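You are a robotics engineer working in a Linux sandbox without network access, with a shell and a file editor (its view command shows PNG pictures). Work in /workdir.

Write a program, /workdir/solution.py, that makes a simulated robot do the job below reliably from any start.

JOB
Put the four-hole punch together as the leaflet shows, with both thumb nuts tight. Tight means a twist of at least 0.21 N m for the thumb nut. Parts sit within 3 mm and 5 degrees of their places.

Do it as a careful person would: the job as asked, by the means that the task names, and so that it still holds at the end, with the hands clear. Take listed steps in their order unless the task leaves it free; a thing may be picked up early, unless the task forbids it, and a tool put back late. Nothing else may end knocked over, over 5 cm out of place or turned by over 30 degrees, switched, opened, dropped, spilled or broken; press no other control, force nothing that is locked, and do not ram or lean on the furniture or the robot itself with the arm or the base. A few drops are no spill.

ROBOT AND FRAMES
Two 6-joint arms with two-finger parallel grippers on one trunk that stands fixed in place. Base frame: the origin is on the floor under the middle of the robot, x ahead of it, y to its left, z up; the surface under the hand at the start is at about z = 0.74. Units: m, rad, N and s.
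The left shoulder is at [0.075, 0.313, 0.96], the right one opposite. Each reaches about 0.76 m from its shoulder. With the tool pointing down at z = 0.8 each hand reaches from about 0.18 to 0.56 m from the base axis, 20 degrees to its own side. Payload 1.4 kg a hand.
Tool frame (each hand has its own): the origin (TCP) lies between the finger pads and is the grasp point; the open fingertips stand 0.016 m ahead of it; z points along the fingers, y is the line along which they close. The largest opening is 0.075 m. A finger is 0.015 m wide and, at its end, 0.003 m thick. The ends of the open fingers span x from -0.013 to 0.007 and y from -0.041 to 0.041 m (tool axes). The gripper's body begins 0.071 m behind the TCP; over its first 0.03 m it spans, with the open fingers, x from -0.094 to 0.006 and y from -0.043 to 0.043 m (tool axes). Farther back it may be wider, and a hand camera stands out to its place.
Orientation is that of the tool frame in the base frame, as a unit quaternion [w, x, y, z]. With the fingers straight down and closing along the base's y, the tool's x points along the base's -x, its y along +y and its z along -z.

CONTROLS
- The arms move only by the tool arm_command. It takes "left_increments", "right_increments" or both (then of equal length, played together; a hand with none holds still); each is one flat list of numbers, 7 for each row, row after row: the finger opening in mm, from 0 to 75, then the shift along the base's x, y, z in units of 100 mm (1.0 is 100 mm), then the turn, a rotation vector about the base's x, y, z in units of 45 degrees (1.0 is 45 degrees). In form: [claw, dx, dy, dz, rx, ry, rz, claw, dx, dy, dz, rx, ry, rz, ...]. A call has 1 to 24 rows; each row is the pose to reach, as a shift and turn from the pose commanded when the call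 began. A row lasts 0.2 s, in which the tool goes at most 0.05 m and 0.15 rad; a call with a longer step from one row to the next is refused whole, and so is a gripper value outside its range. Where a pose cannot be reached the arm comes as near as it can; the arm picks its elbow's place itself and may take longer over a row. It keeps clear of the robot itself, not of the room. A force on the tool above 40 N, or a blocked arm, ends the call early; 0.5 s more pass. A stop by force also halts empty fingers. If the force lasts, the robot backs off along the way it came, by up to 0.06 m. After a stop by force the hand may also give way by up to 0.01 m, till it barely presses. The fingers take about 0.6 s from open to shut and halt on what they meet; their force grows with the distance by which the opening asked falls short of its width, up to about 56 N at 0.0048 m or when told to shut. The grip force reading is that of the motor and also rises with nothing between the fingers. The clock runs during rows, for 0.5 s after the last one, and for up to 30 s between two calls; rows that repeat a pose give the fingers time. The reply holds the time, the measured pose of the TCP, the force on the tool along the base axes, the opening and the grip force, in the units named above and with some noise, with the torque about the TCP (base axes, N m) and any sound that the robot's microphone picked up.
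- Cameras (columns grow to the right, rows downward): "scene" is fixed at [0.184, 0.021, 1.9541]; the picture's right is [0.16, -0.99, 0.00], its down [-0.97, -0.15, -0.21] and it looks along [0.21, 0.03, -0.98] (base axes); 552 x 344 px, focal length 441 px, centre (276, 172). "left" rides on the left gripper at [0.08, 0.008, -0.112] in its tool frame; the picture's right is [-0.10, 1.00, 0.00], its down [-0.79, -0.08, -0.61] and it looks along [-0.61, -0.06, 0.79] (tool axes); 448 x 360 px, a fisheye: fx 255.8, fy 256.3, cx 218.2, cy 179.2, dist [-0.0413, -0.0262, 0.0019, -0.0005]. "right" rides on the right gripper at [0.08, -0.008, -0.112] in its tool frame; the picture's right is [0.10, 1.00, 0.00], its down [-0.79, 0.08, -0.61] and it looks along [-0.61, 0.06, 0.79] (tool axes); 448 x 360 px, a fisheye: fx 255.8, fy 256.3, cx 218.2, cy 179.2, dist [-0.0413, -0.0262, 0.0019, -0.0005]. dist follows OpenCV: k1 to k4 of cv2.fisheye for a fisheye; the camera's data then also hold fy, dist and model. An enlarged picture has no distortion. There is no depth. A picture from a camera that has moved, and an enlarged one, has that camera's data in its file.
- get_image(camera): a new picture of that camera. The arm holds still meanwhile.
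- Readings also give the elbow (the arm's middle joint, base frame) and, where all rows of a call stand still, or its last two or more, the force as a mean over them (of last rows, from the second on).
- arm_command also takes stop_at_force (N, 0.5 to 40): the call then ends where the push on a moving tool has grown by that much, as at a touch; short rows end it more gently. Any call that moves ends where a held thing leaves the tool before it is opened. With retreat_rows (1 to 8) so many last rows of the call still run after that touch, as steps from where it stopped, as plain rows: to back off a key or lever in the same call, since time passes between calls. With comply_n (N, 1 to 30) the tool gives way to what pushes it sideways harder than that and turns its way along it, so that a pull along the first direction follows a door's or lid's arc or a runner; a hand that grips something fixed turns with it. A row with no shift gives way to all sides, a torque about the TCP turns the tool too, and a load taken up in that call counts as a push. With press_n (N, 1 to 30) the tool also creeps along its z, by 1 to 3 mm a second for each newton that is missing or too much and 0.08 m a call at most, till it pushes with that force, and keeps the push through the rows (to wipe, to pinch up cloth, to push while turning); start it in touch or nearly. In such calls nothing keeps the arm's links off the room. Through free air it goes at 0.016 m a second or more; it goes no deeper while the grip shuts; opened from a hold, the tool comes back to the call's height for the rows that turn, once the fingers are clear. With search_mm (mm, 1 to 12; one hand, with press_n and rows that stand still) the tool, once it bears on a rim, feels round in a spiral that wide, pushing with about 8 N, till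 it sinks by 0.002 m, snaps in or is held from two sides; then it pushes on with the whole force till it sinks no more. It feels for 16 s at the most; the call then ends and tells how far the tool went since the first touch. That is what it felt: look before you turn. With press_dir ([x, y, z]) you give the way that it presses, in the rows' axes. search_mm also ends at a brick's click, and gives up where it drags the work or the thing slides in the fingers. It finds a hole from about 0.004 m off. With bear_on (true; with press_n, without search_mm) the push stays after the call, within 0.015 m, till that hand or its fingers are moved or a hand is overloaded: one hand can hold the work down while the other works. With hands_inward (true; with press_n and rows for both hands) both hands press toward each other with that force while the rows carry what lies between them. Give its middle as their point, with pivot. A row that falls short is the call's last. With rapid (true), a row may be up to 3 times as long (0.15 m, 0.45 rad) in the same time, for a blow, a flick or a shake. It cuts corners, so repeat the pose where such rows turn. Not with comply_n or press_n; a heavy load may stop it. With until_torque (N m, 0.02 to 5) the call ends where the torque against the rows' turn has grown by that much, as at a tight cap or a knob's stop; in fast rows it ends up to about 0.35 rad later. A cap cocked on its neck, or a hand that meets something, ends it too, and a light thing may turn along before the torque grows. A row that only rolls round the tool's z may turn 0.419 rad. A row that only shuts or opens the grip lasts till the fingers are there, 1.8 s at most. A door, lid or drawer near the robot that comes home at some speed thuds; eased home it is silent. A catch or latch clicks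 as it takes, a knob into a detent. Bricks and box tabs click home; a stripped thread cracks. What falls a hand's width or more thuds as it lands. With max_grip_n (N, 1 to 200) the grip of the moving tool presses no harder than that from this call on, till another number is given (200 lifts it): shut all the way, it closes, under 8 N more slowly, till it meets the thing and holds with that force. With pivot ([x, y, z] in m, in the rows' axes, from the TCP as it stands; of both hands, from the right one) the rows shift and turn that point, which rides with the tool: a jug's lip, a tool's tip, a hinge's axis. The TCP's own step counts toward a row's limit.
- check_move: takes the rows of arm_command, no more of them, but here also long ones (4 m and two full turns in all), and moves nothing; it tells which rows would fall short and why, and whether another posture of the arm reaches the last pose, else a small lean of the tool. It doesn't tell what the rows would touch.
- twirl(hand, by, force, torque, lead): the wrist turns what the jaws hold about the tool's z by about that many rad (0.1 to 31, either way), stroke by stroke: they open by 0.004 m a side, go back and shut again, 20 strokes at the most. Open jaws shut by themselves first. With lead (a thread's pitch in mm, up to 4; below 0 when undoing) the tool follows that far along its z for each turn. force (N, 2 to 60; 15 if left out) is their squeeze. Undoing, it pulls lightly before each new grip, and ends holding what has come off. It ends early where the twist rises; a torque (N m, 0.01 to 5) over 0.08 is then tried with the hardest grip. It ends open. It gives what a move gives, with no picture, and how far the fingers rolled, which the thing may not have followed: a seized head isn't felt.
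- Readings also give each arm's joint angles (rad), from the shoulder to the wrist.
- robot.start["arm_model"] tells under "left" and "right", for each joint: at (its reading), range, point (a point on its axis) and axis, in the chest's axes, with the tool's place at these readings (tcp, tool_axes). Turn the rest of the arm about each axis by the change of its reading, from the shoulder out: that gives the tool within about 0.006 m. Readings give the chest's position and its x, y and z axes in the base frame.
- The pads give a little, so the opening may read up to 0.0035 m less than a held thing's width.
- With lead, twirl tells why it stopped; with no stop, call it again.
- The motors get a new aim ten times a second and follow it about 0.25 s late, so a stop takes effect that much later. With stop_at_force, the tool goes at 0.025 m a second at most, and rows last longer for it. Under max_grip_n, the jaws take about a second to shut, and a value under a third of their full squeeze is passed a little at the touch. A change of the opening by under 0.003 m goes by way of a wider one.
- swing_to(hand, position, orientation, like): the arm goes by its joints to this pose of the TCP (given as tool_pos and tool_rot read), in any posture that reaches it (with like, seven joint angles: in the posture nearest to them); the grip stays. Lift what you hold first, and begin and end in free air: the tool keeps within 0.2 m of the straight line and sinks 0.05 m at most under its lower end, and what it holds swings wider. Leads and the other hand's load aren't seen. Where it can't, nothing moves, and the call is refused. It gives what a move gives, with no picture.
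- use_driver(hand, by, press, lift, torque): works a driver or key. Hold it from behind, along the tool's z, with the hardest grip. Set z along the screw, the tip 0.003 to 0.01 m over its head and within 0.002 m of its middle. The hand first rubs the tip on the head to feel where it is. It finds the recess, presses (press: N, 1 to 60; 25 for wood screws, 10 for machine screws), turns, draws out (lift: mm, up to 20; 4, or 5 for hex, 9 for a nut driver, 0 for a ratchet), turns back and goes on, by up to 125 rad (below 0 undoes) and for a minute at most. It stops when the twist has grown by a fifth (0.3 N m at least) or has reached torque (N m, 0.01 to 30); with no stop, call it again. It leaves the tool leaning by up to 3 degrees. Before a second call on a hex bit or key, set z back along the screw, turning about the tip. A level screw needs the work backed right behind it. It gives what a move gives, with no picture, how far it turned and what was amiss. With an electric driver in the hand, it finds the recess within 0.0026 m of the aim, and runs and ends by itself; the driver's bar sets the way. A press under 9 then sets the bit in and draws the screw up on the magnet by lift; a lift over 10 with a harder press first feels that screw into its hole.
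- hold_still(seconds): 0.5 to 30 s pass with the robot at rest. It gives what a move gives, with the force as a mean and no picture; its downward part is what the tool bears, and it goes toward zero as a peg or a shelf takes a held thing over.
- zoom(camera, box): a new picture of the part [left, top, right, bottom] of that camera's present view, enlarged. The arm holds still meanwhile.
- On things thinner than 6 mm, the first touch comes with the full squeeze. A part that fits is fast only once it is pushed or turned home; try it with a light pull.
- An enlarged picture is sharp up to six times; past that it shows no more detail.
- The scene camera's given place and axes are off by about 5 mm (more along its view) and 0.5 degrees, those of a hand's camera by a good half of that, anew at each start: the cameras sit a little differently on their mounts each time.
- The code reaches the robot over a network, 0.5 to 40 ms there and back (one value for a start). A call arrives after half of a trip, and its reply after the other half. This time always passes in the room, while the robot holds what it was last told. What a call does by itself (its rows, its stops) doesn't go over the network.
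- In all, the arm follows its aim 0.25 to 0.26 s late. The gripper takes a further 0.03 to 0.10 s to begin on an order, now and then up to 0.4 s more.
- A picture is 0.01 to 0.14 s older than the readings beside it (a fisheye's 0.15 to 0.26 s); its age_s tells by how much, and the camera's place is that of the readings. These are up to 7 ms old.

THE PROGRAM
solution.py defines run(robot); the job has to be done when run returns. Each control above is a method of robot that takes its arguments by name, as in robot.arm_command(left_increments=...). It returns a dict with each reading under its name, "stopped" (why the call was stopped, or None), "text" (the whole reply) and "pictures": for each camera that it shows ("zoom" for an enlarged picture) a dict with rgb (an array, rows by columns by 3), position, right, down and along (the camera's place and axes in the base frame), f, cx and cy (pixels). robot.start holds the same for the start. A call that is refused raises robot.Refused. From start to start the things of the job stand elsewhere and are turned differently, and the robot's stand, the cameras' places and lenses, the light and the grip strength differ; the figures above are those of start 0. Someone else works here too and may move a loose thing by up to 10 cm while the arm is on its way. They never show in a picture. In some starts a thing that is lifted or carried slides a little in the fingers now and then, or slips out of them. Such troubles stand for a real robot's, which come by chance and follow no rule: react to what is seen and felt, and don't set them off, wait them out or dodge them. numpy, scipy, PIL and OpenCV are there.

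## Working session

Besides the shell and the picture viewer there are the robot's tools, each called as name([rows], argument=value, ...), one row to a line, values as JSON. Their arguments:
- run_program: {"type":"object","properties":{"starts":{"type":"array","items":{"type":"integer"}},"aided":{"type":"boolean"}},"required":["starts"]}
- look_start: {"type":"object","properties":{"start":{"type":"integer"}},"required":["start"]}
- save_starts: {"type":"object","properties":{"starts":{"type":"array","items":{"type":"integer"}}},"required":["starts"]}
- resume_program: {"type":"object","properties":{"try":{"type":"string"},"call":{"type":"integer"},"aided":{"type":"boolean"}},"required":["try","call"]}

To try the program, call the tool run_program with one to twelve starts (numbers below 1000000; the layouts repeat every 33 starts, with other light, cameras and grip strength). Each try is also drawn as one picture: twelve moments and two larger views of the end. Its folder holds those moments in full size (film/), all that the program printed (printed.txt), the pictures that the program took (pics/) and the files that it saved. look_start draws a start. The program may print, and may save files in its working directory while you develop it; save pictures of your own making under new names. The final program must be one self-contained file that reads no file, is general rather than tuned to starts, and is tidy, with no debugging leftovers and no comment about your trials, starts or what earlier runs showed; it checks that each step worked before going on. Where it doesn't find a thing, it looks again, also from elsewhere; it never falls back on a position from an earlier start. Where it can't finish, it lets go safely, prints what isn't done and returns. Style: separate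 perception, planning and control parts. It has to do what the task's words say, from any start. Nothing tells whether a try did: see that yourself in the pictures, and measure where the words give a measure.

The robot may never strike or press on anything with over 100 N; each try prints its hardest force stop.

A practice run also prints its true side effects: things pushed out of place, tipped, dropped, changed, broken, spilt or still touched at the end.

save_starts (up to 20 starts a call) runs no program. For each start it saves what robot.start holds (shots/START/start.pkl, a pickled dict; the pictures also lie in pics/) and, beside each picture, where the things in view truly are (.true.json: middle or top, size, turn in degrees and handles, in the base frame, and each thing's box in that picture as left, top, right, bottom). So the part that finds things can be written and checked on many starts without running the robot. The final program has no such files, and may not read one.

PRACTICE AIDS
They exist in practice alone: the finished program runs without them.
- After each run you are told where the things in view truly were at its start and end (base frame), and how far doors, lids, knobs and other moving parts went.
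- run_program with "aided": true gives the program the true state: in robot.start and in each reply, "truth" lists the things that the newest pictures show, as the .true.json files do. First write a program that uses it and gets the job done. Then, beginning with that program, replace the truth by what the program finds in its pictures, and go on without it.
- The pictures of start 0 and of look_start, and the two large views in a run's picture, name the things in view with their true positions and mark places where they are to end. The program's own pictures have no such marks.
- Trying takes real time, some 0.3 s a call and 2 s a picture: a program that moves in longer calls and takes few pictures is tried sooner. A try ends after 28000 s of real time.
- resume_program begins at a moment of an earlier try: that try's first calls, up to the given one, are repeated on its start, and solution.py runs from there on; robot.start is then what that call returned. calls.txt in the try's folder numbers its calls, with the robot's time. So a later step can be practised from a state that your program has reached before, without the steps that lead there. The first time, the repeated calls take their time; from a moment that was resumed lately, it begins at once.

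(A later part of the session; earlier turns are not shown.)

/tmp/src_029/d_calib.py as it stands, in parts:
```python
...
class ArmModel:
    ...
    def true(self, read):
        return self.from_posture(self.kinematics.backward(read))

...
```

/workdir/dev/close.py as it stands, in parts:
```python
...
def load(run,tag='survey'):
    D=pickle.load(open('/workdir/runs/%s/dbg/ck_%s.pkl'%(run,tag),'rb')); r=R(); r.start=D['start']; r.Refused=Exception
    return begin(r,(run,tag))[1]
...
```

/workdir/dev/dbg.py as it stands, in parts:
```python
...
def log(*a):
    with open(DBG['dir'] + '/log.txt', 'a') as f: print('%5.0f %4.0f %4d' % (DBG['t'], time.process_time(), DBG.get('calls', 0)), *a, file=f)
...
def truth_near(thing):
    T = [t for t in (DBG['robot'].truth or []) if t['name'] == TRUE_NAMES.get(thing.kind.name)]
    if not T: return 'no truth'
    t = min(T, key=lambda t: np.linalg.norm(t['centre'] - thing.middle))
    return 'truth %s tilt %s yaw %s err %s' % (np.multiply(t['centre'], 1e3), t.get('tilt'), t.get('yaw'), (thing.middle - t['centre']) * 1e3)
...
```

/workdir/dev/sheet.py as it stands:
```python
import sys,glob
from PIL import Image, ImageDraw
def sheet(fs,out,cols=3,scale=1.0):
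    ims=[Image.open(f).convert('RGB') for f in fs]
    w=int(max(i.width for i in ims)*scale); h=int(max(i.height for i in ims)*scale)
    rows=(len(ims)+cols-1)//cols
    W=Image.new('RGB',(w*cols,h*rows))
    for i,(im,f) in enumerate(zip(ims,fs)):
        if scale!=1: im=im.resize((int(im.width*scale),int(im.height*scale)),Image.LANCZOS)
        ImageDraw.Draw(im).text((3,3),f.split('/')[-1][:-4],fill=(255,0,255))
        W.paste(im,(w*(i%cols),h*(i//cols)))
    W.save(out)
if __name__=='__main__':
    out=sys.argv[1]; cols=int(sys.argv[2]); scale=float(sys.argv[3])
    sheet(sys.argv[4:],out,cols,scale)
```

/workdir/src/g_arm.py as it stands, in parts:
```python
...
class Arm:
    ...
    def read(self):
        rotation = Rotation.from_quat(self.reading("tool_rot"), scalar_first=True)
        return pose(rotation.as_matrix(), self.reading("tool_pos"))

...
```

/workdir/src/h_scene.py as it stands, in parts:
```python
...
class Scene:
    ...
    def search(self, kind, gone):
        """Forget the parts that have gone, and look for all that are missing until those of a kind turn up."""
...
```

View /tmp/w/a.png

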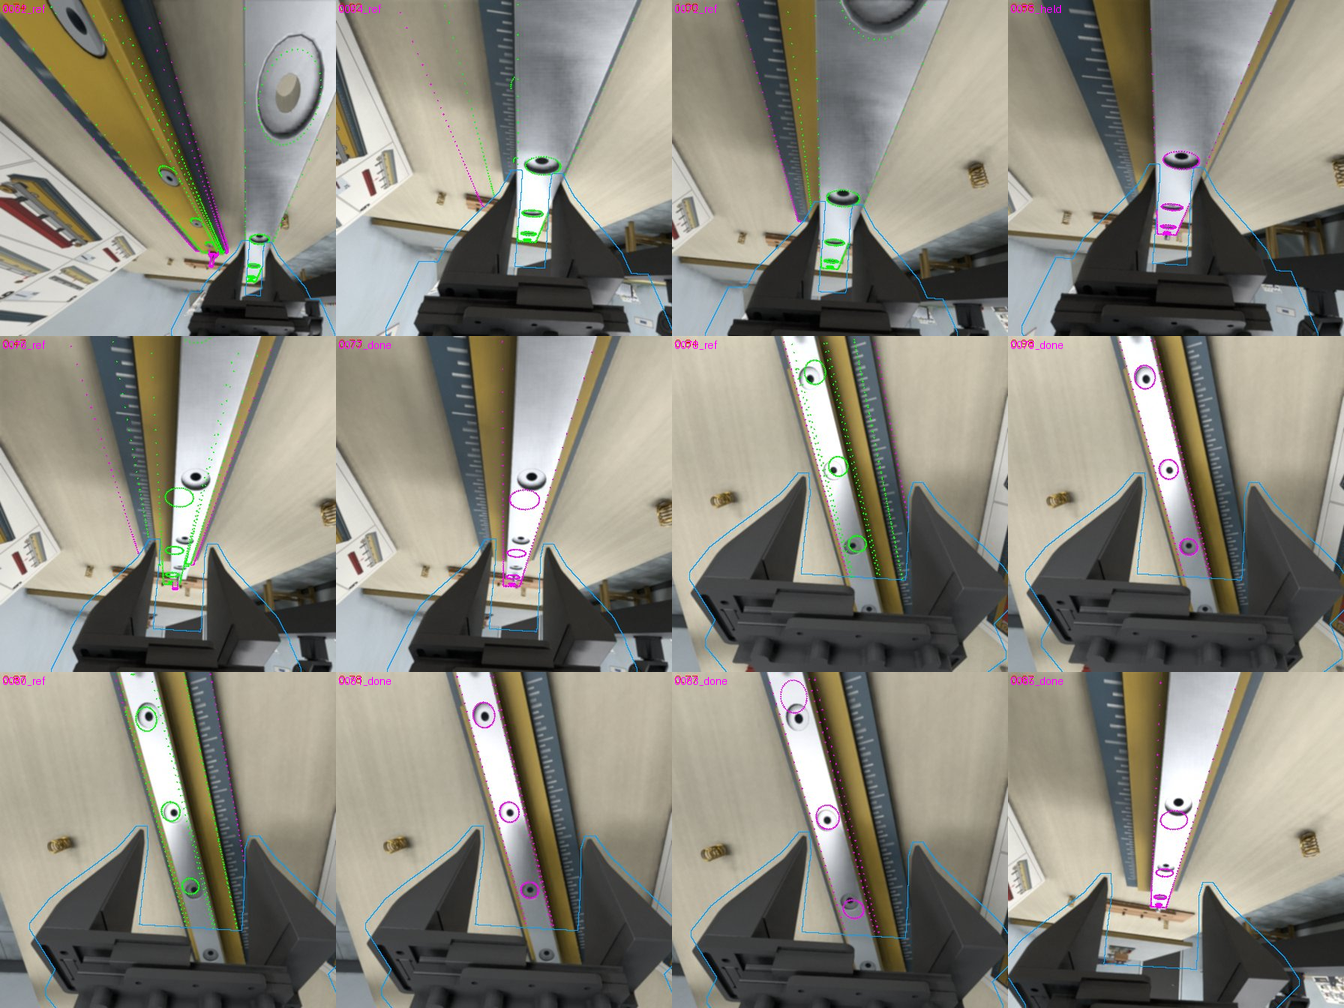

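```bash
cd /workdir/runs && awk '$3>=439 && $3<=514' 030_start7/log.txt | grep -v "joints allow" | cut -c1-190 | sed 's/no truth//' | head -50; echo; awk '$3>=311 && $3<=412' 030_start3/log.txt | grep -v "joints allow" | cut -c1-190 | sed 's/no truth//' | head -64
```

```text
  604   67  439  ref 0.97 536 [ 5.8  0.7  5.   3.7  2.9 -2.6] sd [2.9 4.8 1.6 0.3 2.2 0.2]
  604   67  439  done 0.96 [ 8.2 11.9  1.1 -0.6  1.  -1.4] [ 0.1 -2.9] 
  604   67  439 SEATED guide bar 0
  604   67  439 PICK thumb nut right [ 438.9 -449.8  746.5] tilt 0 cost 10.1 pitch 15 final
  611   67  443  close 992 c0.95 e0.73 [ 0.  -5.9  6.3 -6.3]
  611   67  443  fit 0.89 [ 0.   5.4 -0.   0.1  0.9 -0.6]
  611   67  443  delta [-1.6  7.5 -0.   1.1 -1.  -2.3] 
  618   67  446  closed 0.0251 59.1 miss [ 0.  10.4 -1.6  1.1  1.8  0.9]
  620   68  448  held [ 1.2 -0.  13.8] [-3.2 -6.7  3.5 -1.8  0.3  2.1] 0.93 
  626   68  451  held [-0.5  0.2 15.9] [-2.5 -7.1  2.7 -0.2  0.1  0.3] 0.88 
  626   68  452  ref 0.61 764 [0.6 8.4 7.4 4.4 2.7 4.8] sd [3.8 4.  1.4 0.3 0.2 0.7]
  633   68  454   nut landed open 25.1 grip 58.9 moment [-0.01, -0.01, 0.0] tcp [ 3.8 -6.3 27.3] yaw -54.9
  640   68  456   nut turned 16 open 25.1 grip 58.7 moment [0.06, 0.02, 0.05] tcp [-3.2 -1.2 21.9] yaw 100.6
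  641   68  457   nut pulled open 25.1 grip 59.1 moment [0.09, -0.24, -0.01] tcp [-1.5 -1.6 22.5] yaw 100.7
  654   68  463   nut stroke open 27.4 grip 16.0 moment [0.02, 0.07, 0.01] tcp [-6.3  1.2 20.5] yaw 101.3
  666   68  468   nut stroke open 25.7 grip 12.7 moment [-0.07, 0.13, 0.02] tcp [-3.2  3.3 24.4] yaw 101.0
  678   68  473   nut stroke open 27.5 grip 10.3 moment [0.07, 0.03, 0.09] tcp [-5.6  3.1 21.3] yaw 101.4
  690   68  478   nut stroke open 25.2 grip 11.1 moment [0.01, 0.04, 0.01] tcp [-4.2  3.9 23.8] yaw 101.0
  701   68  483   nut stroke open 27.4 grip 16.0 moment [0.11, 0.09, 0.05] tcp [-7.   4.2 19.3] yaw 101.6
  713   68  488   nut stroke open 25.3 grip 11.3 moment [0.05, 0.07, 0.07] tcp [-6.2  3.1 22.4] yaw 101.2
  725   68  493   nut stroke open 27.3 grip 14.2 moment [0.1, -0.04, 0.07] tcp [-5.1  3.6 22. ] yaw 101.2
  736   68  498   nut stroke open 25.2 grip 12.6 moment [0.02, 0.22, 0.03] tcp [-5.5  2.3 19.5] yaw 101.1
  748   68  503   nut stroke open 26.9 grip 13.8 moment [-0.01, -0.12, 0.11] tcp [-7.2  3.6 20.4] yaw 101.5
  760   68  508   nut stroke open 25.3 grip 12.4 moment [0.04, 0.1, 0.07] tcp [-5.6  3.9 21.3] yaw 101.2
  770   68  512 SETBACK the thumb nut has come off its stud

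  452   39  311  ref 0.97 416 [ 3.   0.1  0.7 -0.6  0.2  0.6] sd [4.2 5.  1.9 0.2 2.9 0.4]
  452   39  311  done 0.98 [ 10.1 -13.2   2.    1.2   2.9   0.9] [ 2.4 -0.8] 
  452   39  311 SEATED guide bar 0
  452   39  311 PICK thumb nut right [ 334.  -163.9  746.9] tilt 0 cost 0.8 pitch 0 final
  457   39  315  close 961 c0.88 e0.73 [0.  0.  6.7 0. ]
  457   39  315  fit 0.79 [-2.1  2.6 -0.  -0.4  1.2 -1.2]
  457   39  315  delta [-4.1  5.4 -0.   2.1  1.6 -1.7] 
  464   39  318  closed 0.0252 57.6 miss [ 0.7 -0.5 -0.2  1.2  0.8  1.1]
  466   39  320  held [-1.4  0.  12.4] [ -2.4 -14.4  -0.1  -2.9   0.2   2.5] 0.77 
  470   40  322  held [-4.2  0.2 14.9] [-2.6 -0.6 -0.2 -0.1  0.1  0.2] 0.84 
  470   40  323  ref 0.69 543 [-1.8 -3.6  6.3  4.4 -0.6  7.3] sd [3.1 3.9 1.7 0.3 0.1 0.7]
  476   40  325   nut landed open 25.2 grip 57.9 moment [-0.06, -0.02, 0.0] tcp [-0.9 -3.7 24. ] yaw -33.5
  485   40  327   nut turned 18 open 25.3 grip 58.5 moment [0.01, 0.07, 0.0] tcp [-2.3  3.2 19.8] yaw 91.5
  486   40  328   nut pulled open 25.3 grip 58.2 moment [0.07, -0.15, -0.01] tcp [-2.6  2.5 19.9] yaw 91.4
  500   40  334   nut stroke open 25.7 grip 9.0 moment [-0.1, 0.07, -0.03] tcp [-1.6  6.1 21.2] yaw 91.8
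  512   40  339   nut stroke open 25.7 grip 14.6 moment [-0.08, 0.21, 0.07] tcp [-2.1  7.6 21.7] yaw 92.3
  525   40  344   nut stroke open 25.3 grip 14.6 moment [0.08, -0.21, 0.04] tcp [-2.4  7.9 20.6] yaw 92.2
  538   40  349   nut stroke open 25.9 grip 9.5 moment [-0.12, 0.08, 0.07] tcp [-2.   7.8 21.5] yaw 92.2
  550   40  354   nut stroke open 25.6 grip 10.2 moment [-0.02, 0.12, 0.08] tcp [-2.   7.6 20.4] yaw 92.3
  563   40  359   nut stroke open 25.6 grip 10.2 moment [-0.02, 0.01, 0.03] tcp [-1.7  6.6 20.3] yaw 92.2
  575   40  364   nut stroke open 25.5 grip 9.6 moment [-0.07, -0.07, 0.04] tcp [-1.7  7.  20.8] yaw 92.3
  588   40  369   nut stroke open 25.2 grip 16.0 moment [0.01, -0.18, 0.05] tcp [-2.3  7.5 20. ] yaw 92.0
  600   40  374   nut stroke open 25.3 grip 9.0 moment [-0.03, 0.01, 0.02] tcp [-1.5  7.  20.7] yaw 92.3
  612   40  379   nut stopped open 12.1 grip 0.0 moment [0.05, 0.03, 0.02] tcp [-5.9 -5.3 24.8] yaw -128.4
  620   40  385 SETBACK the right arm was stopped: stopped in row 2 (right hand): the held thing left the tool; the commanded pose is now the measured one
  624   41  388 PICK thumb nut right [ 434.  -136.5  807.8] tilt 0 cost 0.9 pitch 0 final
  633   41  393  close 517 c0.20 e0.75 [ 0.   0.   0.  -6.7]
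  633   43  393  identify t0 528 c0.20 e0.76 | t2 512 c0.20 e0.76 | t4 498 c0.20 e0.75
  633   43  393  fit 0.82 [ 2.8  3.9  0.   0.1  0.2 -0.2]
  633   43  393  delta [ 8.2  9.8  0.  -2.6  1.3 -8.4] 
  642   43  396  closed 0.0267 57.9 miss [-7.1  0.9  1.1  0.5 -0.8  1.3]
  643   43  398  held [-0.9 -0.  12.2] [-0.9 -2.6 -0.  -0.8  0.1  0.8] 0.93 
  650   43  401  held [-1.7  0.1 13. ] [ 2.1 38.4 -0.3 -0.4  0.1  1.8] 0.84 
  650   43  402  ref 0.63 610 [-3.2  3.  -8.3  0.6 -2.2  9.6] sd [2.8 4.1 1.8 0.3 0.2 0.6]
  656   43  404   nut landed open 26.7 grip 57.8 moment [0.02, 0.11, 0.03] tcp [-4.2  1.1 10.1] yaw -37.3
  664   43  406   nut turned 18 open 24.9 grip 57.5 moment [-0.02, 0.16, 0.33] tcp [-4.3  0.9 10.2] yaw 94.8
  666   43  407   nut pulled open 24.9 grip 58.0 moment [0.07, 0.04, -0.03] tcp [-5.   1.4  9.3] yaw 95.1
  677   43  412 SETBACK the thumb nut has come off its stud
```

```bash
cd /workdir && cat > dev/refs.py <<'E'
import sys,re,glob,os
# list 'ref' fits with the step they belong to and their picture
for d in sorted(glob.glob(f'/workdir/runs/{sys.argv[1]}_start*')):
    refs=sorted(glob.glob(d+'/dbg/*_ref.jpg')); i=0; kind=''
    L=open(d+'/log.txt').read().split('\n')
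    for k,l in enumerate(L):
        if ' PICK ' in l: kind=re.search(r'PICK (.*?) (left|right)',l).group(1)
        if re.search(r'\d  ref ',l):
            v=re.findall(r'-?\d+\.?\d*',l.split(' ref ')[1].split('sd')[0]); v=list(map(float,v))
            print(d.split('start')[1],kind.replace(' ','_'),'done' if ' done ' in L[k+1] else 'aim',os.path.basename(refs[i]),*v); i+=1
E
python3 dev/refs.py 030 > /tmp/w/refs.txt; python3 - <<'E'
import numpy as np,collections
R=collections.defaultdict(list)
for l in open('/tmp/w/refs.txt'):
    p=l.split(); R[p[1],p[2]].append(list(map(float,p[4:])))
np.set_printoptions(precision=2,suppress=True,linewidth=200)
for k,v in R.items():
    v=np.array(v); print(k,len(v),'share',np.percentile(v[:,0],[0,10,50,90]),'len',np.percentile(v[:,1],[10,50]),'dz',np.percentile(v[:,7],[0,10,50,90,100]),'dxy',np.percentile(np.hypot(v[:,5],v[:,6]),[50,90,100]))
E
grep thumb_nut /tmp/w/refs.txt | grep aim | head -20
```

```text
('die', 'aim') 78 share [0.41 0.71 0.86 0.91] len [491.2 696.5] dz [-3.8  -0.13  1.5   3.06  5.  ] dxy [1.79 3.52 7.73]
('die', 'done') 48 share [0.62 0.75 0.89 0.96] len [301.  469.5] dz [-1.5  0.   1.2  2.3  3.9] dxy [1.27 2.24 3.62]
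('paper_bed', 'aim') 17 share [0.7  0.78 0.87 0.91] len [1076. 1333.] dz [0.5  0.78 2.2  3.14 3.2 ] dxy [2.02 2.86 4.05]
('paper_bed', 'done') 39 share [0.39 0.8  0.98 1.  ] len [572.2 615. ] dz [-1.4  -0.52 -0.1   1.06  2.5 ] dxy [1.14 2.55 3.78]
('collar', 'aim') 23 share [0.37 0.66 0.83 0.94] len [362.8 467. ] dz [-1.4  -0.38  1.8   3.9   6.7 ] dxy [2.42 4.99 8.86]
('collar', 'done') 21 share [0.54 0.56 0.84 0.89] len [343. 445.] dz [-1.8 -0.1  0.3  0.9  1.1] dxy [0.98 2.16 2.89]
('guide_bar', 'aim') 31 share [0.02 0.47 0.7  1.  ] len [273. 435.] dz [-2.6 -1.2  0.   3.3  6.5] dxy [1.26 4.34 8.84]
('guide_bar', 'done') 35 share [0.45 0.63 0.87 0.96] len [283.8 557. ] dz [-9.6  -1.62 -0.1   0.42  3.9 ] dxy [1.56 3.73 5.8 ]
('thumb_nut', 'aim') 18 share [0.53 0.61 0.78 0.97] len [308.7 429. ] dz [-1.    0.07  2.    9.    9.6 ] dxy [2.01 4.37 5.16]
('thumb_nut', 'done') 9 share [0.62 0.72 0.92 1.  ] len [232.8 253. ] dz [-4.   -2.88  0.    4.46  5.9 ] dxy [1.8  3.11 4.34]
('spring', 'aim') 39 share [0.16 0.86 0.93 0.98] len [330.4 638. ] dz [-2.2  -0.02  1.9   6.28  7.6 ] dxy [ 1.84  3.59 15.45]
('spring', 'done') 17 share [0.78 0.85 0.94 0.98] len [313.6 448. ] dz [-4.6  -2.64  2.4   5.22  6.4 ] dxy [1.04 3.8  6.65]
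('pin', 'aim') 20 share [0.78 0.8  0.89 0.97] len [323.1 497.5] dz [-4.9  -3.11 -0.45  2.53  3.  ] dxy [1.71 4.73 6.4 ]
('pin', 'done') 9 share [0.83 0.85 0.92 0.97] len [284.6 391. ] dz [-1.1  -0.14  1.    2.72  3.6 ] dxy [1.08 2.16 2.73]
('handle_bar', 'aim') 4 share [0.71 0.75 0.86 0.88] len [1599.5 1633.5] dz [0.7  0.97 1.85 2.59 2.8 ] dxy [2.7  4.34 4.95]
('handle_bar', 'done') 3 share [0. 0. 0. 0.] len [0. 0.] dz [0. 0. 0. 0. 0.] dxy [4.24 4.24 4.24]
0 thumb_nut aim 0179_ref.jpg 0.85 312.0 0.5 1.7 -1.7 1.8 0.7 1.3
0 thumb_nut aim 0181_ref.jpg 0.92 309.0 0.0 1.0 -2.8 -0.1 -0.9 0.4
0 thumb_nut aim 0183_ref.jpg 0.91 323.0 -0.2 1.2 -1.3 -0.2 -0.7 0.1
0 thumb_nut aim 0189_ref.jpg 0.61 525.0 2.4 2.7 0.6 1.0 1.7 -1.0
12 thumb_nut aim 0099_ref.jpg 0.66 554.0 -1.5 9.4 2.3 4.0 -1.7 4.5
12 thumb_nut aim 0108_ref.jpg 0.99 313.0 1.4 1.2 1.5 0.9 -0.4 1.9
12 thumb_nut aim 0110_ref.jpg 0.96 322.0 0.3 0.7 -3.5 -0.4 -2.0 0.0
12 thumb_nut aim 0112_ref.jpg 0.93 333.0 -0.5 0.6 -1.3 0.1 0.1 0.1
3 thumb_nut aim 0061_ref.jpg 0.69 543.0 -1.8 -3.6 6.3 4.4 -0.6 7.3
3 thumb_nut aim 0065_ref.jpg 0.63 610.0 -3.2 3.0 -8.3 0.6 -2.2 9.6
3 thumb_nut aim 0076_ref.jpg 0.75 591.0 -3.7 3.4 -10.9 -0.0 -2.5 9.0
3 thumb_nut aim 0080_ref.jpg 0.72 606.0 -2.4 0.1 -10.3 0.2 -2.6 9.0
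5 thumb_nut aim 0068_ref.jpg 0.53 530.0 3.6 9.8 4.0 2.9 -0.9 4.2
5 thumb_nut aim 0077_ref.jpg 0.99 312.0 2.2 2.1 3.0 0.7 -0.6 2.1
7 thumb_nut aim 0068_ref.jpg 0.61 764.0 0.6 8.4 7.4 4.4 2.7 4.8
7 thumb_nut aim 0076_ref.jpg 0.89 301.0 1.7 1.1 0.1 1.3 -0.8 1.0
9 thumb_nut aim 0065_ref.jpg 0.63 541.0 -3.3 2.9 0.0 3.3 -1.7 4.7
9 thumb_nut aim 0074_ref.jpg 0.81 308.0 2.5 1.1 1.6 0.7 -0.7 1.4
```

```bash
cd /workdir/runs && python3 /workdir/dev/sheet.py /tmp/w/a.png 3 1.0 030_start3/dbg/0061_ref.jpg 030_start3/dbg/0065_ref.jpg 030_start7/dbg/0068_ref.jpg 030_start5/dbg/0068_ref.jpg 030_start9/dbg/0065_ref.jpg 030_start5/dbg/0077_ref.jpg
```

```text
(no output)
```

View /tmp/w/a.png

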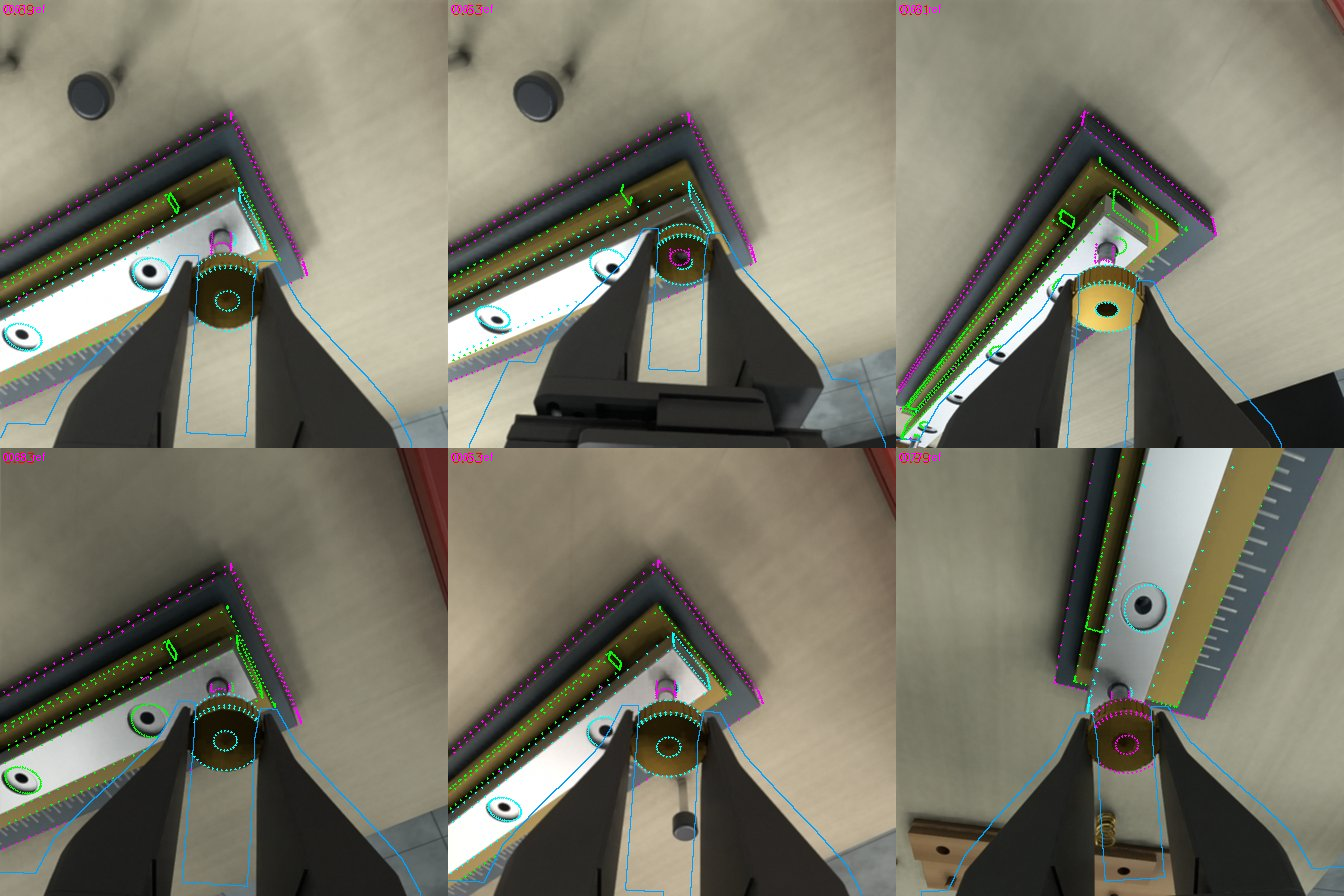

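```bash
cd /workdir && cat > dev/snd.py <<'E'
import sys,re,glob,collections,numpy as np
R=collections.defaultdict(list)
for d in sorted(glob.glob(f'/workdir/runs/{sys.argv[1]}_start*')):
    kind=''; rec=None
    for l in open(d+'/log.txt'):
        if ' PICK ' in l:
            m=re.search(r'PICK (.*?) (left|right).*pitch (\S+)',l); kind=m.group(1); rec=dict(s=d.split('start')[1],call=l.split()[2],pitch=m.group(3),ev=[]); R[kind].append(rec)
        elif rec is None: continue
        elif '  sound' in l: rec['ev'].append('S%.1f'%np.mean([float(x) for x in re.findall(r'-?\d+\.?\d*',l.split('sound')[1].split('ray')[0])]))
        elif '  gap' in l: rec['ev'].append('%.0f'%max(float(x) for x in re.findall(r'-?\d+\.?\d*',l.split('gap')[1].split(']')[0])))
        elif 'settled' in l: rec['ev'].append('|')
        elif ' done ' in l: rec['ev'].append('done'+l.split('done')[1].split()[0]+l.split('] [')[1].split(']')[0].join('[]').replace('  ',' '))
        elif 'SEATED' in l: rec['ev'].append('OK')
        elif 'SETBACK' in l: rec['ev'].append('!'+l.split('SETBACK')[1].strip()[:40])
for k in sys.argv[2:]:
    print('==',k)
    for r in R[k]: print(r['s'],r['call'],'p'+r['pitch'],' '.join(r['ev'])[:230])
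E
python3 dev/snd.py 030 die
```

```text
== die
0 108 p0 !the die has gone from its place
0 164 p0 6 S-1.0 | 2 2 done0.84[-0. -0.] OK
0 186 p0 6 S-1.1 | 7 3 done0.83[0.2 0.2] OK
0 210 p0 6 S-1.2 | 7 4 6 S-1.4 | 6 5 6 S-0.7 | 4 4 6 S-1.4 | 4 5 6 S-0.9 | 7 4 !the die doesn't go into its seat
0 336 p0 6 S-0.7 | 4 4 6 S-0.8 | 7 4 6 S-1.2 | 7 7 6 S-0.7 | 7 4 7 S-0.3 | 7 7 !the die doesn't go into its seat
0 463 p0 6 S-0.6 | 2 2 done0.71[-0. -0.] OK
0 488 p23 7 S0.1 | 2 2 done0.86[-0. -0.] OK
1 108 p0 13 S6.3 | 8 1 done0.73[0. 0.] OK
1 132 p7 5 S-1.8 | 7 0 done0.76[-0. -0.] OK
1 158 p30 6 S-0.6 | 0 done0.79[-0.1 -0.1] OK
1 181 p45 !the punch isn't seen
1 255 p0 6 S-1.5 | 6 1 done0.70[-0.1 -0.1] OK
11 108 p0 6 S-1.2 | 1 done0.73[-0. -0.] OK
11 129 p0 6 S-0.6 | 1 done0.77[-0. -0.] OK
11 150 p0 6 S-0.7 | 2 2 done0.73[-0. -0.] OK
11 174 p30 -1 -5 !the die finds nothing beside its seat
11 248 p0 6 S-1.2 | 2 done0.79[-0. -0.] OK
12 108 p0 7 S-0.3 | 6 0 done0.90[0. 0.] OK
12 132 p0 6 S-1.1 | 7 3 done0.76[0.1 0.1] OK
12 156 p15 8 S0.9 | 3 done0.84[0.1 0.1] OK
12 177 p30 6 S-0.6 | 2 done0.80[0. 0.] OK
16 108 p0 5 S-2.1 | 7 4 5 S-2.3 | 4 3 done0.77[-0.1 -0.1] OK
16 144 p22 6 S-1.1 | 4 4 6 S-1.3 | 4 4 6 S-1.5 | 6 7 5 S-1.6 | 7 4 5 S-1.6 | 4 4 !the die doesn't go into its seat
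16 267 p0 5 S-1.9 | 4 4 4 S-2.5 | 4 4 4 4 S-3.4 | 7 7 4 4 S-3.2 | 7 5 4 4 S-3.2 | 7 7 !the die doesn't go into its seat
16 393 p0 5 S-2.1 | 3 3 done0.82[-0. -0.] OK
16 415 p45 7 S-0.2 | 1 done0.75[0.1 0.1] OK
16 437 p34 !the die lies differently
16 444 p35 
16 462 p0 6 S-1.5 | 0 done0.89[0. 0.] OK
18 108 p0 6 S-0.9 | 7 4 6 S-1.1 | 7 4 6 S-0.7 | 7 7 7 S0.2 | 7 4 7 S-0.2 | 6 6 !the die doesn't go into its seat
18 233 p0 7 S-0.2 | 7 2 done0.76[0. 0.] OK
18 259 p0 6 S-1.5 | 2 3 done0.76[0. 0.] OK
18 281 p22 7 S0.2 | 1 done0.84[0. 0.] OK
18 304 p38 7 S0.4 | 0 done0.73[-0. -0.] OK
2 108 p0 6 S-1.3 | 7 3 done0.73[-0. -0.] OK
2 134 p0 7 S-0.2 | 7 1 done0.86[0. 0.] OK
2 158 p0 6 S-0.7 | 6 2 2 done0.87[0. 0.] OK !no die is within reach
2 235 p14 !the die has gone from its place
2 292 p0 !the die has gone from its place
2 349 p2 !the fingers missed the die
2 408 p15 !the die lies differently
2 415 p28 
2 434 p0 6 S-0.9 | 0 done0.73[-0. -0.] OK
3 108 p0 6 S-0.6 | 7 1 done0.83[-0. -0.] OK
3 132 p0 6 S-0.6 | 2 done0.75[0.1 0.1] OK
3 153 p0 6 S-0.8 | 7 2 2 done0.72[0. 0.] OK
3 178 p30 6 S-0.6 | 7 1 done0.82[0. 0.] OK
5 108 p0 7 S-0.4 | 1 done0.87[0. 0.] OK
5 129 p0 !the fingers missed the die
5 188 p0 !the die lies differently
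5 195 p38 7 S0.3 | 0 done0.82[-0.1 -0.1] OK
5 216 p44 5 S-1.6 | 5 2 done0.80[-0.1 -0.1] OK
5 240 p45 8 S0.9 | 1 done0.83[0. 0.] OK
7 108 p0 !the die has slipped from the fingers !the left arm was stopped: stopped in row
7 122 pnan 6 S-1.3 | 6 0 done0.84[-0.1 -0.1] OK
7 146 p0 10 S2.8 | 7 7 5 S-2.0 | 6 -0 done0.73[-0. -0.] OK
7 182 p30 7 S-0.1 | 7 1 done0.80[-0. -0.] OK
7 206 p30 !the die has gone from its place
7 262 p30 6 S-0.6 | 0 done0.83[-0.1 -0.1] OK
8 108 p0 6 S-1.5 | 7 2 2 done0.80[-0. -0.] OK
8 135 p8 3 3 S-4.0 | 4 3 done0.67[-0.1 -0.1] OK
8 161 p15 8 S1.5 | 3 3 done0.83[0.1 0.1] OK
8 184 p22 !the die has gone from its place
8 240 p28 
8 258 p23 7 S0.2 | 1 done0.79[-0.1 -0.1] OK
9 108 p0 6 S-0.9 | 3 done0.81[0. 0.] OK
9 131 p15 5 S-1.6 | 6 4 done0.78[-0.1 -0.1] OK
9 158 p23 !the die has gone from its place
9 214 p22 8 S1.5 | -0 done0.82[-0. -0.] OK
9 236 p38 7 S0.1 | -0 done0.84[-0. -0.] OK
```

```bash
cd /workdir && python3 dev/snd.py 030 spring pin 'handle bar' collar 'paper bed' 'guide bar'
```

```text
== spring
0 1052 p0 -2 -2 S-5.0 | 3 2 -5 -6 !the spring finds nothing beside its seat
0 1137 p0 3 S0.4 | 3 -0 done0.66[0. 0.] OK
0 1161 p0 8 S5.2 | 0 done0.62[-0.1 -0.1] OK
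0 1182 p7 !the spring lies differently
0 1190 p30 !the spring has gone from its place
0 1246 p30 !the fingers missed the spring
0 1305 p30 !the punch isn't seen
0 1377 p0 !the spring has gone from its place
0 1433 p0 4 S1.3 | 3 1 done0.72[0.2 0.2] OK
0 1458 p38 1 S-2.2 | -0 done0.48[0. 0.] OK
12 877 p0 0 -0 S-3.2 | 0 done0.70[0. 0.] OK
12 899 p0 2 S-0.7 | 2 -0 done0.64[-0.2 -0.2] OK
12 925 p15 -3 -4 S-7.4 | 3 3 -4 -9 !the spring finds nothing beside its seat
12 1011 p0 1 S-2.4 | 2 -0 done0.78[-0. -0.] OK
12 1038 p30 1 S-2.0 | 0 done0.80[-0.1 -0.1] OK
5 610 p0 -2 -2 S-5.0 | 2 -0 done0.70[-0. -0.] OK
5 635 p0 1 S-2.3 | 2 -0 done0.78[-0.1 -0.1] OK
5 659 p15 -3 -5 !the spring finds nothing beside its seat
5 733 p0 !the spring has gone from its place
5 791 p0 -2 -2 S-4.8 | 2 2 -6 -6 !the spring finds nothing beside its seat
5 879 p0 4 S1.1 | 3 3 5 S2.4 | 1 done0.65[0. 0.] OK
5 912 p30 -2 -2 S-4.7 | 3 3 -2 -2 S-4.6 | 3 2 -1 -1 S-4.2 | 3 3 -1 -1 S-4.3 | 2 2 -3 -5 !the spring finds nothing beside its seat
5 1033 p0 !the fingers missed the spring
5 1092 p0 6 S3.4 | 2 1 done0.73[-0.1 -0.1] OK
9 512 p0 3 S0.4 | 2 -0 done0.79[-0. -0.] OK
9 536 p15 -3 -3 S-6.3 | 3 2 -2 -2 S-5.1 | 2 -0 done0.76[0. 0.] OK
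9 575 p23 -3 -4 S-6.5 | 3 3 -3 -3 S-5.9 | 3 3 -3 -3 S-6.1 | 3 3 -2 -3 S-5.6 | 2 0 done0.81[-0.1 -0.1] OK
9 638 p22 -4 -4 S-6.9 | 3 3 -3 -3 S-6.0 | 3 3 -3 -3 S-6.0 | 3 4 -3 -3 S-6.0 | 4 3 -2 -4 S-6.6 | 6 -2 done0.08[0. 0.] done0.21[0. 0.] !the spring isn't seen on its seat
9 769 p28 !the spring has gone from its place !no spring is within reach
9 925 p37 !the fingers missed the spring !no spring is within reach
9 1084 p6 !the fingers missed the spring !no spring is within reach !no spring is within reach !no spring is within reach !no spring is within reach !no spring is within reach
== pin
0 1482 p15 12 S-2.1 | 28 11 0 done0.85[-0.1 -0.1] OK
0 1507 p7 14 S0.2 | 29 11 3 -2 done0.35[0. 0.] OK
0 1533 p49 
0 1551 p31 13 S-0.9 | 28 3 -0 done0.69[0.1 0.1] OK
0 1575 p52 !the fingers missed the pin
0 1634 p55 !no pin is within reach
0 1693 p60 !no pin is within reach
0 1752 p50 
0 1762 p40 !no pin is within reach
0 1821 p32 !the pin has gone from its place
0 1877 p55 
0 1887 p50 !the pin lies differently
12 1061 p0 14 S-0.2 | 36 16 S1.8 | 37 16 S1.9 | 30 11 1 done0.62[0.1 0.1] OK
12 1102 p7 19 S4.6 | 37 17 S3.1 | 37 15 S1.2 | 37 19 S5.2 | 35 18 S3.8 | 37 !the pin doesn't go into its seat
12 1211 p0 11 11 S-2.8 | 28 7 6 6 6 11 11 S-3.4 | 28 11 7 6 12 S-2.2 | 29 11 6 5 done0.69[-0.1 -0.1] OK
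12 1267 p22 !the right arm was stopped: stopped in ro !the right arm was stopped: stopped in ro !the right arm was stopped: stopped in ro !the right arm was stopped: stopped in ro !the right arm was stopped: stopped in ro !the right arm was s
5 1118 p0 14 S-0.3 | 27 10 11 13 S-0.8 | 28 -0 done0.38[-0.1 -0.1] OK
5 1152 p15 13 S-0.7 | 32 11 11 14 S-0.4 | 27 11 1 done0.69[-0.1 -0.1] OK
5 1189 p30 13 S-1.0 | 28 2 done0.79[-0.1 -0.1] OK
5 1212 p37 14 S0.0 | 24 3 -0 done0.80[-0.1 -0.1] OK
== handle bar
5 1235 p23 7 S0.6 | 9 2 done0.96[ 4. 10.] !the handle bar isn't down on its seat
5 1269 p8 8 S0.7 | 9 8 7 S0.5 | 8 7 6 S-0.5 | 8 8 6 S0.1 | 8 4 6 S0.0 | 9 10 !the handle bar doesn't go into its seat
5 1406 p8 7 S0.6 | 7 2 done0.99[4.6 1.5] !the handle bar isn't down on its seat
5 1438 p7 8 S1.5 | 8 8 8 S-0.2 | 9 9 6 S0.1 | 4 2 done0.86[-2.5 3.1] OK
== collar
0 543 p0 | 31 11 -2 done0.88[-0.1 -0.1] OK
0 563 p45 !the fingers missed the collar
0 623 p30 | 30 8 -2 done0.90[-0.4 -0.4] OK
1 327 p7 | 32 13 -0 done0.84[0.1 0.1] OK
1 348 p7 | 35 25 5 -3 done0.84[0.2 0.2] OK
12 601 p0 | 30 8 -0 done0.84[-0. -0.] OK
12 621 p38 | 36 27 6 -1 done0.88[-0.4 -0.4] OK
16 679 p8 | 36 29 7 -1 done0.84[0.1 0.1] OK !no collar is within reach
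16 753 p30 !the fingers missed the collar !no collar is within reach
16 865 p30 !the fingers missed the collar !no collar is within reach
16 977 p30 !the fingers missed the collar !no collar is within reach
16 1089 p0 !the collar has gone from its place
16 1145 p0 !the collar has gone from its place
16 1201 p0 !the collar has gone from its place !no collar is within reach
18 356 p30 | 32 12 -0 done0.92[-0.2 -0.2] OK
18 376 p38 
18 394 p0 | 37 28 7 -1 done0.82[-0.2 -0.2] OK !no guide bar is within reach !no guide bar is within reach !no guide bar is within reach !no guide bar is within reach !no guide bar is within reach !no guide bar is within reach !no guide bar 
2 543 p0 | 37 26 5 -1 done0.86[-0.1 -0.1] OK
2 566 p38 !the punch isn't seen
2 639 p0 | 30 8 -2 done0.82[-0.1 -0.1] OK !no guide bar is within reach !no guide bar is within reach !no guide bar is within reach !no guide bar is within reach !no guide bar is within reach !no guide bar is within reach !no guide bar is 
3 245 p0 | 30 9 -1 done0.87[-0.1 -0.1] OK
3 265 p23 | 32 4 -2 done0.90[-0.2 -0.2] OK
5 290 p0 | 38 27 6 -1 done0.92[-0.1 -0.1] OK
5 313 p30 | 35 15 -3 done0.66[-0.5 -0.5] OK !no guide bar is within reach
7 312 p0 | 37 26 5 -2 done0.81[0.1 0.1] OK
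7 336 p15 | 37 30 9 -1 done0.84[-0.1 -0.1] OK !no guide bar is within reach
8 333 p0 | 36 24 3 -0 done0.76[0. 0.] OK
8 356 p15 
8 373 p15 | 30 10 1 done0.70[0.2 0.2] OK
9 286 p0 | 37 26 6 -1 done0.91[-0. -0.] OK
9 309 p45 | 30 10 -2 done0.87[-0.4 -0.4] OK
== paper bed
0 510 p8 | 51 42 25 8 5 5 done0.96[0.1 0.4] OK
1 279 p0 | 51 51 | 50 44 35 34 done0.78[32.5 12.5] done0.94[1.6 3.4] done0.81[1.3 1.7] OK
11 270 p23 | 50 49 | 50 49 | 50 49 | 50 50 | 50 44 21 4 done0.35[12.  9.4] done0.38[6. 4.4] !the paper bed isn't seen on its seat !no paper bed is within reach !no paper bed is within reach !no paper bed is within reach !no paper bed is with
12 198 p8 | 39 38 done0.95[ 9.6 39.4] done0.96[ 9.6 39.4] done0.97[ 9.4 39.7] done0.97[ 9.5 39.8] done0.97[ 9.4 39.8] !the paper bed isn't down on its seat
12 230 p3 !the paper bed has gone from its place !no paper bed is within reach !no paper bed is within reach
12 391 p0 | 39 16 10 10 done0.33[40. 45.8] done0.25[58.8 34.5] !the paper bed isn't seen on its seat !no paper bed is within reach !no paper bed is within reach
12 574 p13 | 43 20 2 done0.94[1.5 1.9] OK
16 484 p30 | 49 42 19 12 11 done0.98[15.6 0.8] done0.98[16.7 0.8] done0.98[15.8 0.9] done0.98[16.3 0.6] done0.98[17.2 0.6] !the paper bed isn't down on its seat
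16 540 p2 | 40 21 11 13 done0.99[18.  2.6] done0.99[18.1 2. ] done0.99[18.  2.1] done0.99[18.3 2. ] done0.99[18.3 1.9] !the paper bed isn't down on its seat
16 590 p3 | 44 22 16 13 10 done0.99[17.7 1.2] done0.98[18.3 2.2] done0.98[19.1 1.6] done0.97[18.1 2.2] done0.98[18.1 2.1] !the paper bed isn't down on its seat
16 642 p3 | 49 42 23 4 3 done0.97[1.4 2.8] done0.97[2. 2.2] OK
18 327 p30 | 46 36 12 0 done0.79[0. 1.7] OK
2 457 p30 !the paper bed has gone from its place
2 514 p30 | 49 40 20 2 done0.85[-0.1 1. ] OK
3 202 p23 
3 219 p0 | 43 38 38 done0.97[2.2 0.4] OK
5 261 p8 | 46 38 19 3 done0.95[0.5 2.3] OK
7 283 p8 | 46 39 19 1 done0.96[1.3 0.9] OK
8 280 p15 
8 299 p15 | 42 22 11 11 done0.98[11.8 0.2] done0.96[ 1.4 -0.1] OK
9 257 p15 | 48 38 14 1 done0.94[0.8 2.2] OK
== guide bar
0 645 p30 | 26 19 18 done0.32[ 9.9 -3.7] done0.97[ 8.6 20. ] done0.98[11.3 22.1] done0.92[13.5 5. ] done0.86[13.6 4.2] done0.91[13.5 4.7] !the guide bar isn't down on its seat
0 701 p6 | 29 21 18 18 done0.97[14. 17.2] done0.98[13.6 17.7] done0.95[14.6 16.2] done0.97[14.2 17.5] done0.97[14. 18.] !the guide bar isn't down on its seat
0 754 p9 | 29 28 | 27 27 | 28 18 17 done1.00[13.8 17.5] done0.99[13.9 18. ] done0.99[14.4 18.1] done0.99[13.5 17.4] done0.99[13.8 18. ] !the guide bar isn't down on its seat
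0 824 p9 | 28 19 18 done0.98[13.5 18.2] done0.98[13.9 18.1] done0.98[13.5 17.9] done0.98[14.1 17.9] done0.98[13.6 17.7] !the guide bar isn't down on its seat
0 874 p9 | 28 18 1 done0.98[-0.8 1.5] OK
1 372 p0 | 30 30 | 30 24 | 30 25 | 30 22 4 4 done0.28[23.6 39.1] done0.31[2.5 8.6] !the guide bar isn't seen on its seat !no guide bar is within reach !no guide bar is within reach !no guide bar is within reach !no guide bar is within reac
12 646 p8 | 14 -0 done0.97[ 1. -2.1] OK
3 287 p8 | 19 3 done0.98[ 2.4 -0.8] OK
5 383 p15 | 27 23 14 14 done0.96[ 1.2 14.4] done0.96[ 0.3 -2. ] OK
7 411 p37 | 24 16 -1 done0.96[ 0.1 -2.9] OK
8 393 p30 | 30 26 | 30 30 | 25 20 3 done0.73[6.8 4.4] done0.98[14.5 7.1] done0.78[11.2 8.9] done0.77[35.6 35.5] done0.67[18.3 0.8] !the guide bar isn't down on its seat
8 473 p12 !the guide bar has gone from its place !no guide bar is within reach !no guide bar is within reach !no guide bar is within reach !no guide bar is within reach !no guide bar is within reach !no guide bar is within reach !no guide b
9 332 p8 | 22 17 16 done0.97[-3. -4.4] OK
```

```bash
cd /workdir && python3 - <<'E'
import json,glob,pickle
T=json.load(open('shots/5/pics/000_scene.true.json')); T=T if isinstance(T,list) else T.get('things',T)
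seen=set()
for t in T:
    if t['name'] not in seen: seen.add(t['name']); print(t)
seen=set()
for f in sorted(glob.glob('runs/030_start5/dbg/done*.pkl'))[-4:]:
    for t in pickle.load(open(f,'rb'))['truth']:
        k=(t['name'],t['centre'][2])
        if k not in seen: seen.add(k); print({a:t[a] for a in t if a!='box'})
E
sed -n 1,84p src/b_shapes.py; sed -n 107,149p src/b_shapes.py
```

```text
{'name': 'punch base', 'centre': [0.443, 0.049, 0.773], 'size': [0.36, 0.09, 0.066], 'yaw': -95.0, 'tilt': 0, 'foot_top_z': [0.74, 0.806], 'box': [229, 137, 351, 209]}
{'name': 'punch die', 'centre': [0.689, 0.256, 0.748], 'size': [0.018, 0.017, 0.017], 'yaw': 99.0, 'tilt': 0, 'foot_top_z': [0.74, 0.757], 'box': [150, 180, 158, 189]}
{'name': 'return spring', 'centre': [0.524, 0.423, 0.759], 'size': [0.016, 0.015, 0.026], 'yaw': 30.0, 'tilt': 0, 'foot_top_z': [0.746, 0.772], 'box': [148, 217, 158, 233]}
{'name': 'punch pin', 'centre': [0.338, -0.37, 0.764], 'size': [0.016, 0.016, 0.049], 'yaw': 120.0, 'tilt': 0, 'foot_top_z': [0.74, 0.789], 'box': [395, 127, 401, 144]}
{'name': 'spacer collar', 'centre': [0.639, 0.367, 0.746], 'size': [0.022, 0.021, 0.012], 'yaw': -82.0, 'tilt': 0, 'foot_top_z': [0.74, 0.752], 'box': [126, 202, 138, 212]}
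{'name': 'paper bed', 'centre': [0.48, 0.288, 0.749], 'size': [0.344, 0.058, 0.019], 'yaw': 0.0, 'tilt': 0, 'foot_top_z': [0.74, 0.759], 'box': [146, 187, 304, 240]}
{'name': 'punch base', 'centre': [0.443, 0.049, 0.773], 'size': [0.36, 0.09, 0.066], 'yaw': -95.0, 'tilt': 0, 'foot_top_z': [0.74, 0.806]}
{'name': 'punch die', 'centre': [0.459, 0.088, 0.759], 'size': [0.018, 0.017, 0.017], 'yaw': 67.0, 'tilt': 0, 'foot_top_z': [0.751, 0.768]}
{'name': 'return spring', 'centre': [0.449, -0.088, 0.803], 'size': [0.016, 0.015, 0.026], 'yaw': 84.0, 'tilt': 90, 'foot_top_z': [0.796, 0.811]}
{'name': 'punch pin', 'centre': [0.445, -0.071, 0.792], 'size': [0.016, 0.016, 0.049], 'yaw': 82.0, 'tilt': 6, 'foot_top_z': [0.767, 0.818]}
{'name': 'return spring', 'centre': [0.46, 0.087, 0.806], 'size': [0.016, 0.015, 0.026], 'yaw': -9.0, 'tilt': 0, 'foot_top_z': [0.793, 0.819]}
{'name': 'punch pin', 'centre': [0.468, 0.168, 0.806], 'size': [0.016, 0.016, 0.049], 'yaw': 170.0, 'tilt': 0, 'foot_top_z': [0.782, 0.831]}
{'name': 'spacer collar', 'centre': [0.441, -0.109, 0.774], 'size': [0.022, 0.021, 0.012], 'yaw': -129.0, 'tilt': 0, 'foot_top_z': [0.768, 0.78]}
{'name': 'paper bed', 'centre': [0.449, 0.048, 0.767], 'size': [0.344, 0.058, 0.019], 'yaw': -95.0, 'tilt': 0, 'foot_top_z': [0.758, 0.777]}
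from a_geometry import *  #DBG


class Shape:
    """A solid made of boxes and upright cylinders, with the rims of its holes and other lines.

    Boxes are (x0, x1, y0, y1, z0, z1), cylinders (x, y, z0, z1, radius), rims (x, y, z, radius),
    lines pairs of points and bevels (lower, upper) for each cylinder, all in millimetres.
    """

    def __init__(self, boxes=(), cylinders=(), rims=(), lines=(), bevels=0):
        self.boxes = np.reshape(boxes, (-1, 3, 2)) * MM
        self.cylinders = np.reshape(cylinders, (-1, 5)) * MM
        self.bevels = np.broadcast_to(bevels, (len(self.cylinders), 2)) * MM
        self.rims = np.reshape(rims, (-1, 4)) * MM
        self.lines = np.reshape(lines, (-1, 2, 3)) * MM

    def with_copies(self, other, offsets):
        """This solid together with copies of a round one at some offsets."""
        cylinders = [other.cylinders + [x, y, z, z, 0] for x, y, z in offsets]
        rims = [other.rims + [x, y, z, 0] for x, y, z in offsets]
        return Shape(self.boxes / MM, np.vstack([self.cylinders] + cylinders) / MM, np.vstack([self.rims] + rims) / MM,
                     self.lines / MM, np.vstack([self.bevels] + [other.bevels] * len(offsets)) / MM)

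    @staticmethod
    def _line(start, end):
        count = int(3 * np.sqrt(np.linalg.norm(end - start) / MM)) + 1
        points = start + np.outer((np.arange(count) + 0.5) / count, np.subtract(end, start))
        return points, np.tile(np.subtract(end, start) / count, (count, 1))

    @staticmethod
    def _circle(x, y, z, radius):
        count = int(np.clip(radius / MM * 5, 20, 48))
        angle = np.arange(count) * 2 * np.pi / count
        spoke = radius * np.c_[np.cos(angle), np.sin(angle), 0 * angle]
        return [x, y, z] + spoke, np.cross(UP, spoke) * 2 * np.pi / count

    @cached_property
    def _fixed_edges(self):
        edges = [self._circle(*rim) for rim in self.rims] + [self._line(*line) for line in self.lines]
        for (x, y, bottom, top, radius), (lower, upper) in zip(self.cylinders, self.bevels):
            circles = {(bottom, radius - lower), (bottom + lower, radius), (top - upper, radius), (top, radius - upper)}
            edges += [self._circle(x, y, *circle) for circle in circles]
        for box in self.boxes:
            for a, b in itertools.combinations(grid(*box), 2):
                if np.count_nonzero(a != b) == 1:
                    edges.append(self._line(a, b))
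        return edges

    def edges(self, eye):
        """Points on the edges seen from the eye, and the step along the edge at each."""
        edges = list(self._fixed_edges)
        for (x, y, bottom, top, radius), (lower, upper) in zip(self.cylinders, self.bevels):
            bearing = np.arctan2(eye[1] - y, eye[0] - x)
            spread = np.arccos(min(1, radius / np.hypot(eye[0] - x, eye[1] - y)))
            for angle in (bearing - spread, bearing + spread):
                side = np.array([x + radius * np.cos(angle), y + radius * np.sin(angle), 0])
                edges.append(self._line(side + (bottom + lower) * UP, side + (top - upper) * UP))
        points, steps = (np.vstack(part) for part in zip(*edges))
        seen = ~self.hides(points, eye)
        return points[seen], steps[seen]

    def hides(self, points, eye, margin=-0.15 * MM):
        """Which points lie behind the solid, grown by the margin, as seen from the eye."""
        ray = eye - points
        ray = np.where(np.abs(ray) < 1e-9, 1e-9, ray)
        hidden = np.zeros(len(points), bool)
        for box in self.boxes:
            a, b = (box[:, 0] - margin - points) / ray, (box[:, 1] + margin - points) / ray
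            enter, leave = np.minimum(a, b).max(1), np.maximum(a, b).min(1)
            hidden |= (leave > np.maximum(enter, 0)) & (enter < 1)
        square = ray[:, 0] ** 2 + ray[:, 1] ** 2
        for x, y, bottom, top, radius in self.cylinders:
            dx, dy = points[:, 0] - x, points[:, 1] - y
            middle = -(dx * ray[:, 0] + dy * ray[:, 1]) / square
            reach = middle ** 2 - (dx ** 2 + dy ** 2 - (radius + margin) ** 2) / square
            half = np.sqrt(np.maximum(reach, 0))
            a, b = (bottom - margin - points[:, 2]) / ray[:, 2], (top + margin - points[:, 2]) / ray[:, 2]
            enter = np.maximum(middle - half, np.minimum(a, b))
            leave = np.minimum(middle + half, np.maximum(a, b))
            hidden |= (reach > 0) & (leave > np.maximum(enter, 0)) & (enter < 1)
        return hidden

    @cached_property
                       for z in np.linspace(bottom, top, 2 + int((top - bottom) / (13 * MM)))]
        return np.vstack(points)

    @cached_property
    def bounds(self):
        return grid(*zip(self.corners.min(0), self.corners.max(0)))

    @cached_property
    def middle(self):
        return self.bounds.mean(0)

    @cached_property
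    def height(self):
        return self.corners[:, 2].max()


# What a pixel can show.
HIDDEN, BARE, BLUE, YELLOW, RED, WOOD, STEEL, BLACK = range(8)


@dataclass(frozen=True, eq=False)
class Kind:
    """A sort of thing: its shape, the materials it may show, and how it is held.

    The fingers close on the width, with their tips at the grip height above its lower face.
    """

    name: str
    shape: Shape
    materials: tuple
    count: int = 1
    width: float = 0.0
    grip: float = 0.0
    reversible: bool = False
    weight: float = 0.0

    @property
    def small(self):
        return not len(self.shape.boxes)


# The frame of a bar lies under the middle of its row of holes, with x along the row.
HOLES = (-120, -40, 40, 120)
```

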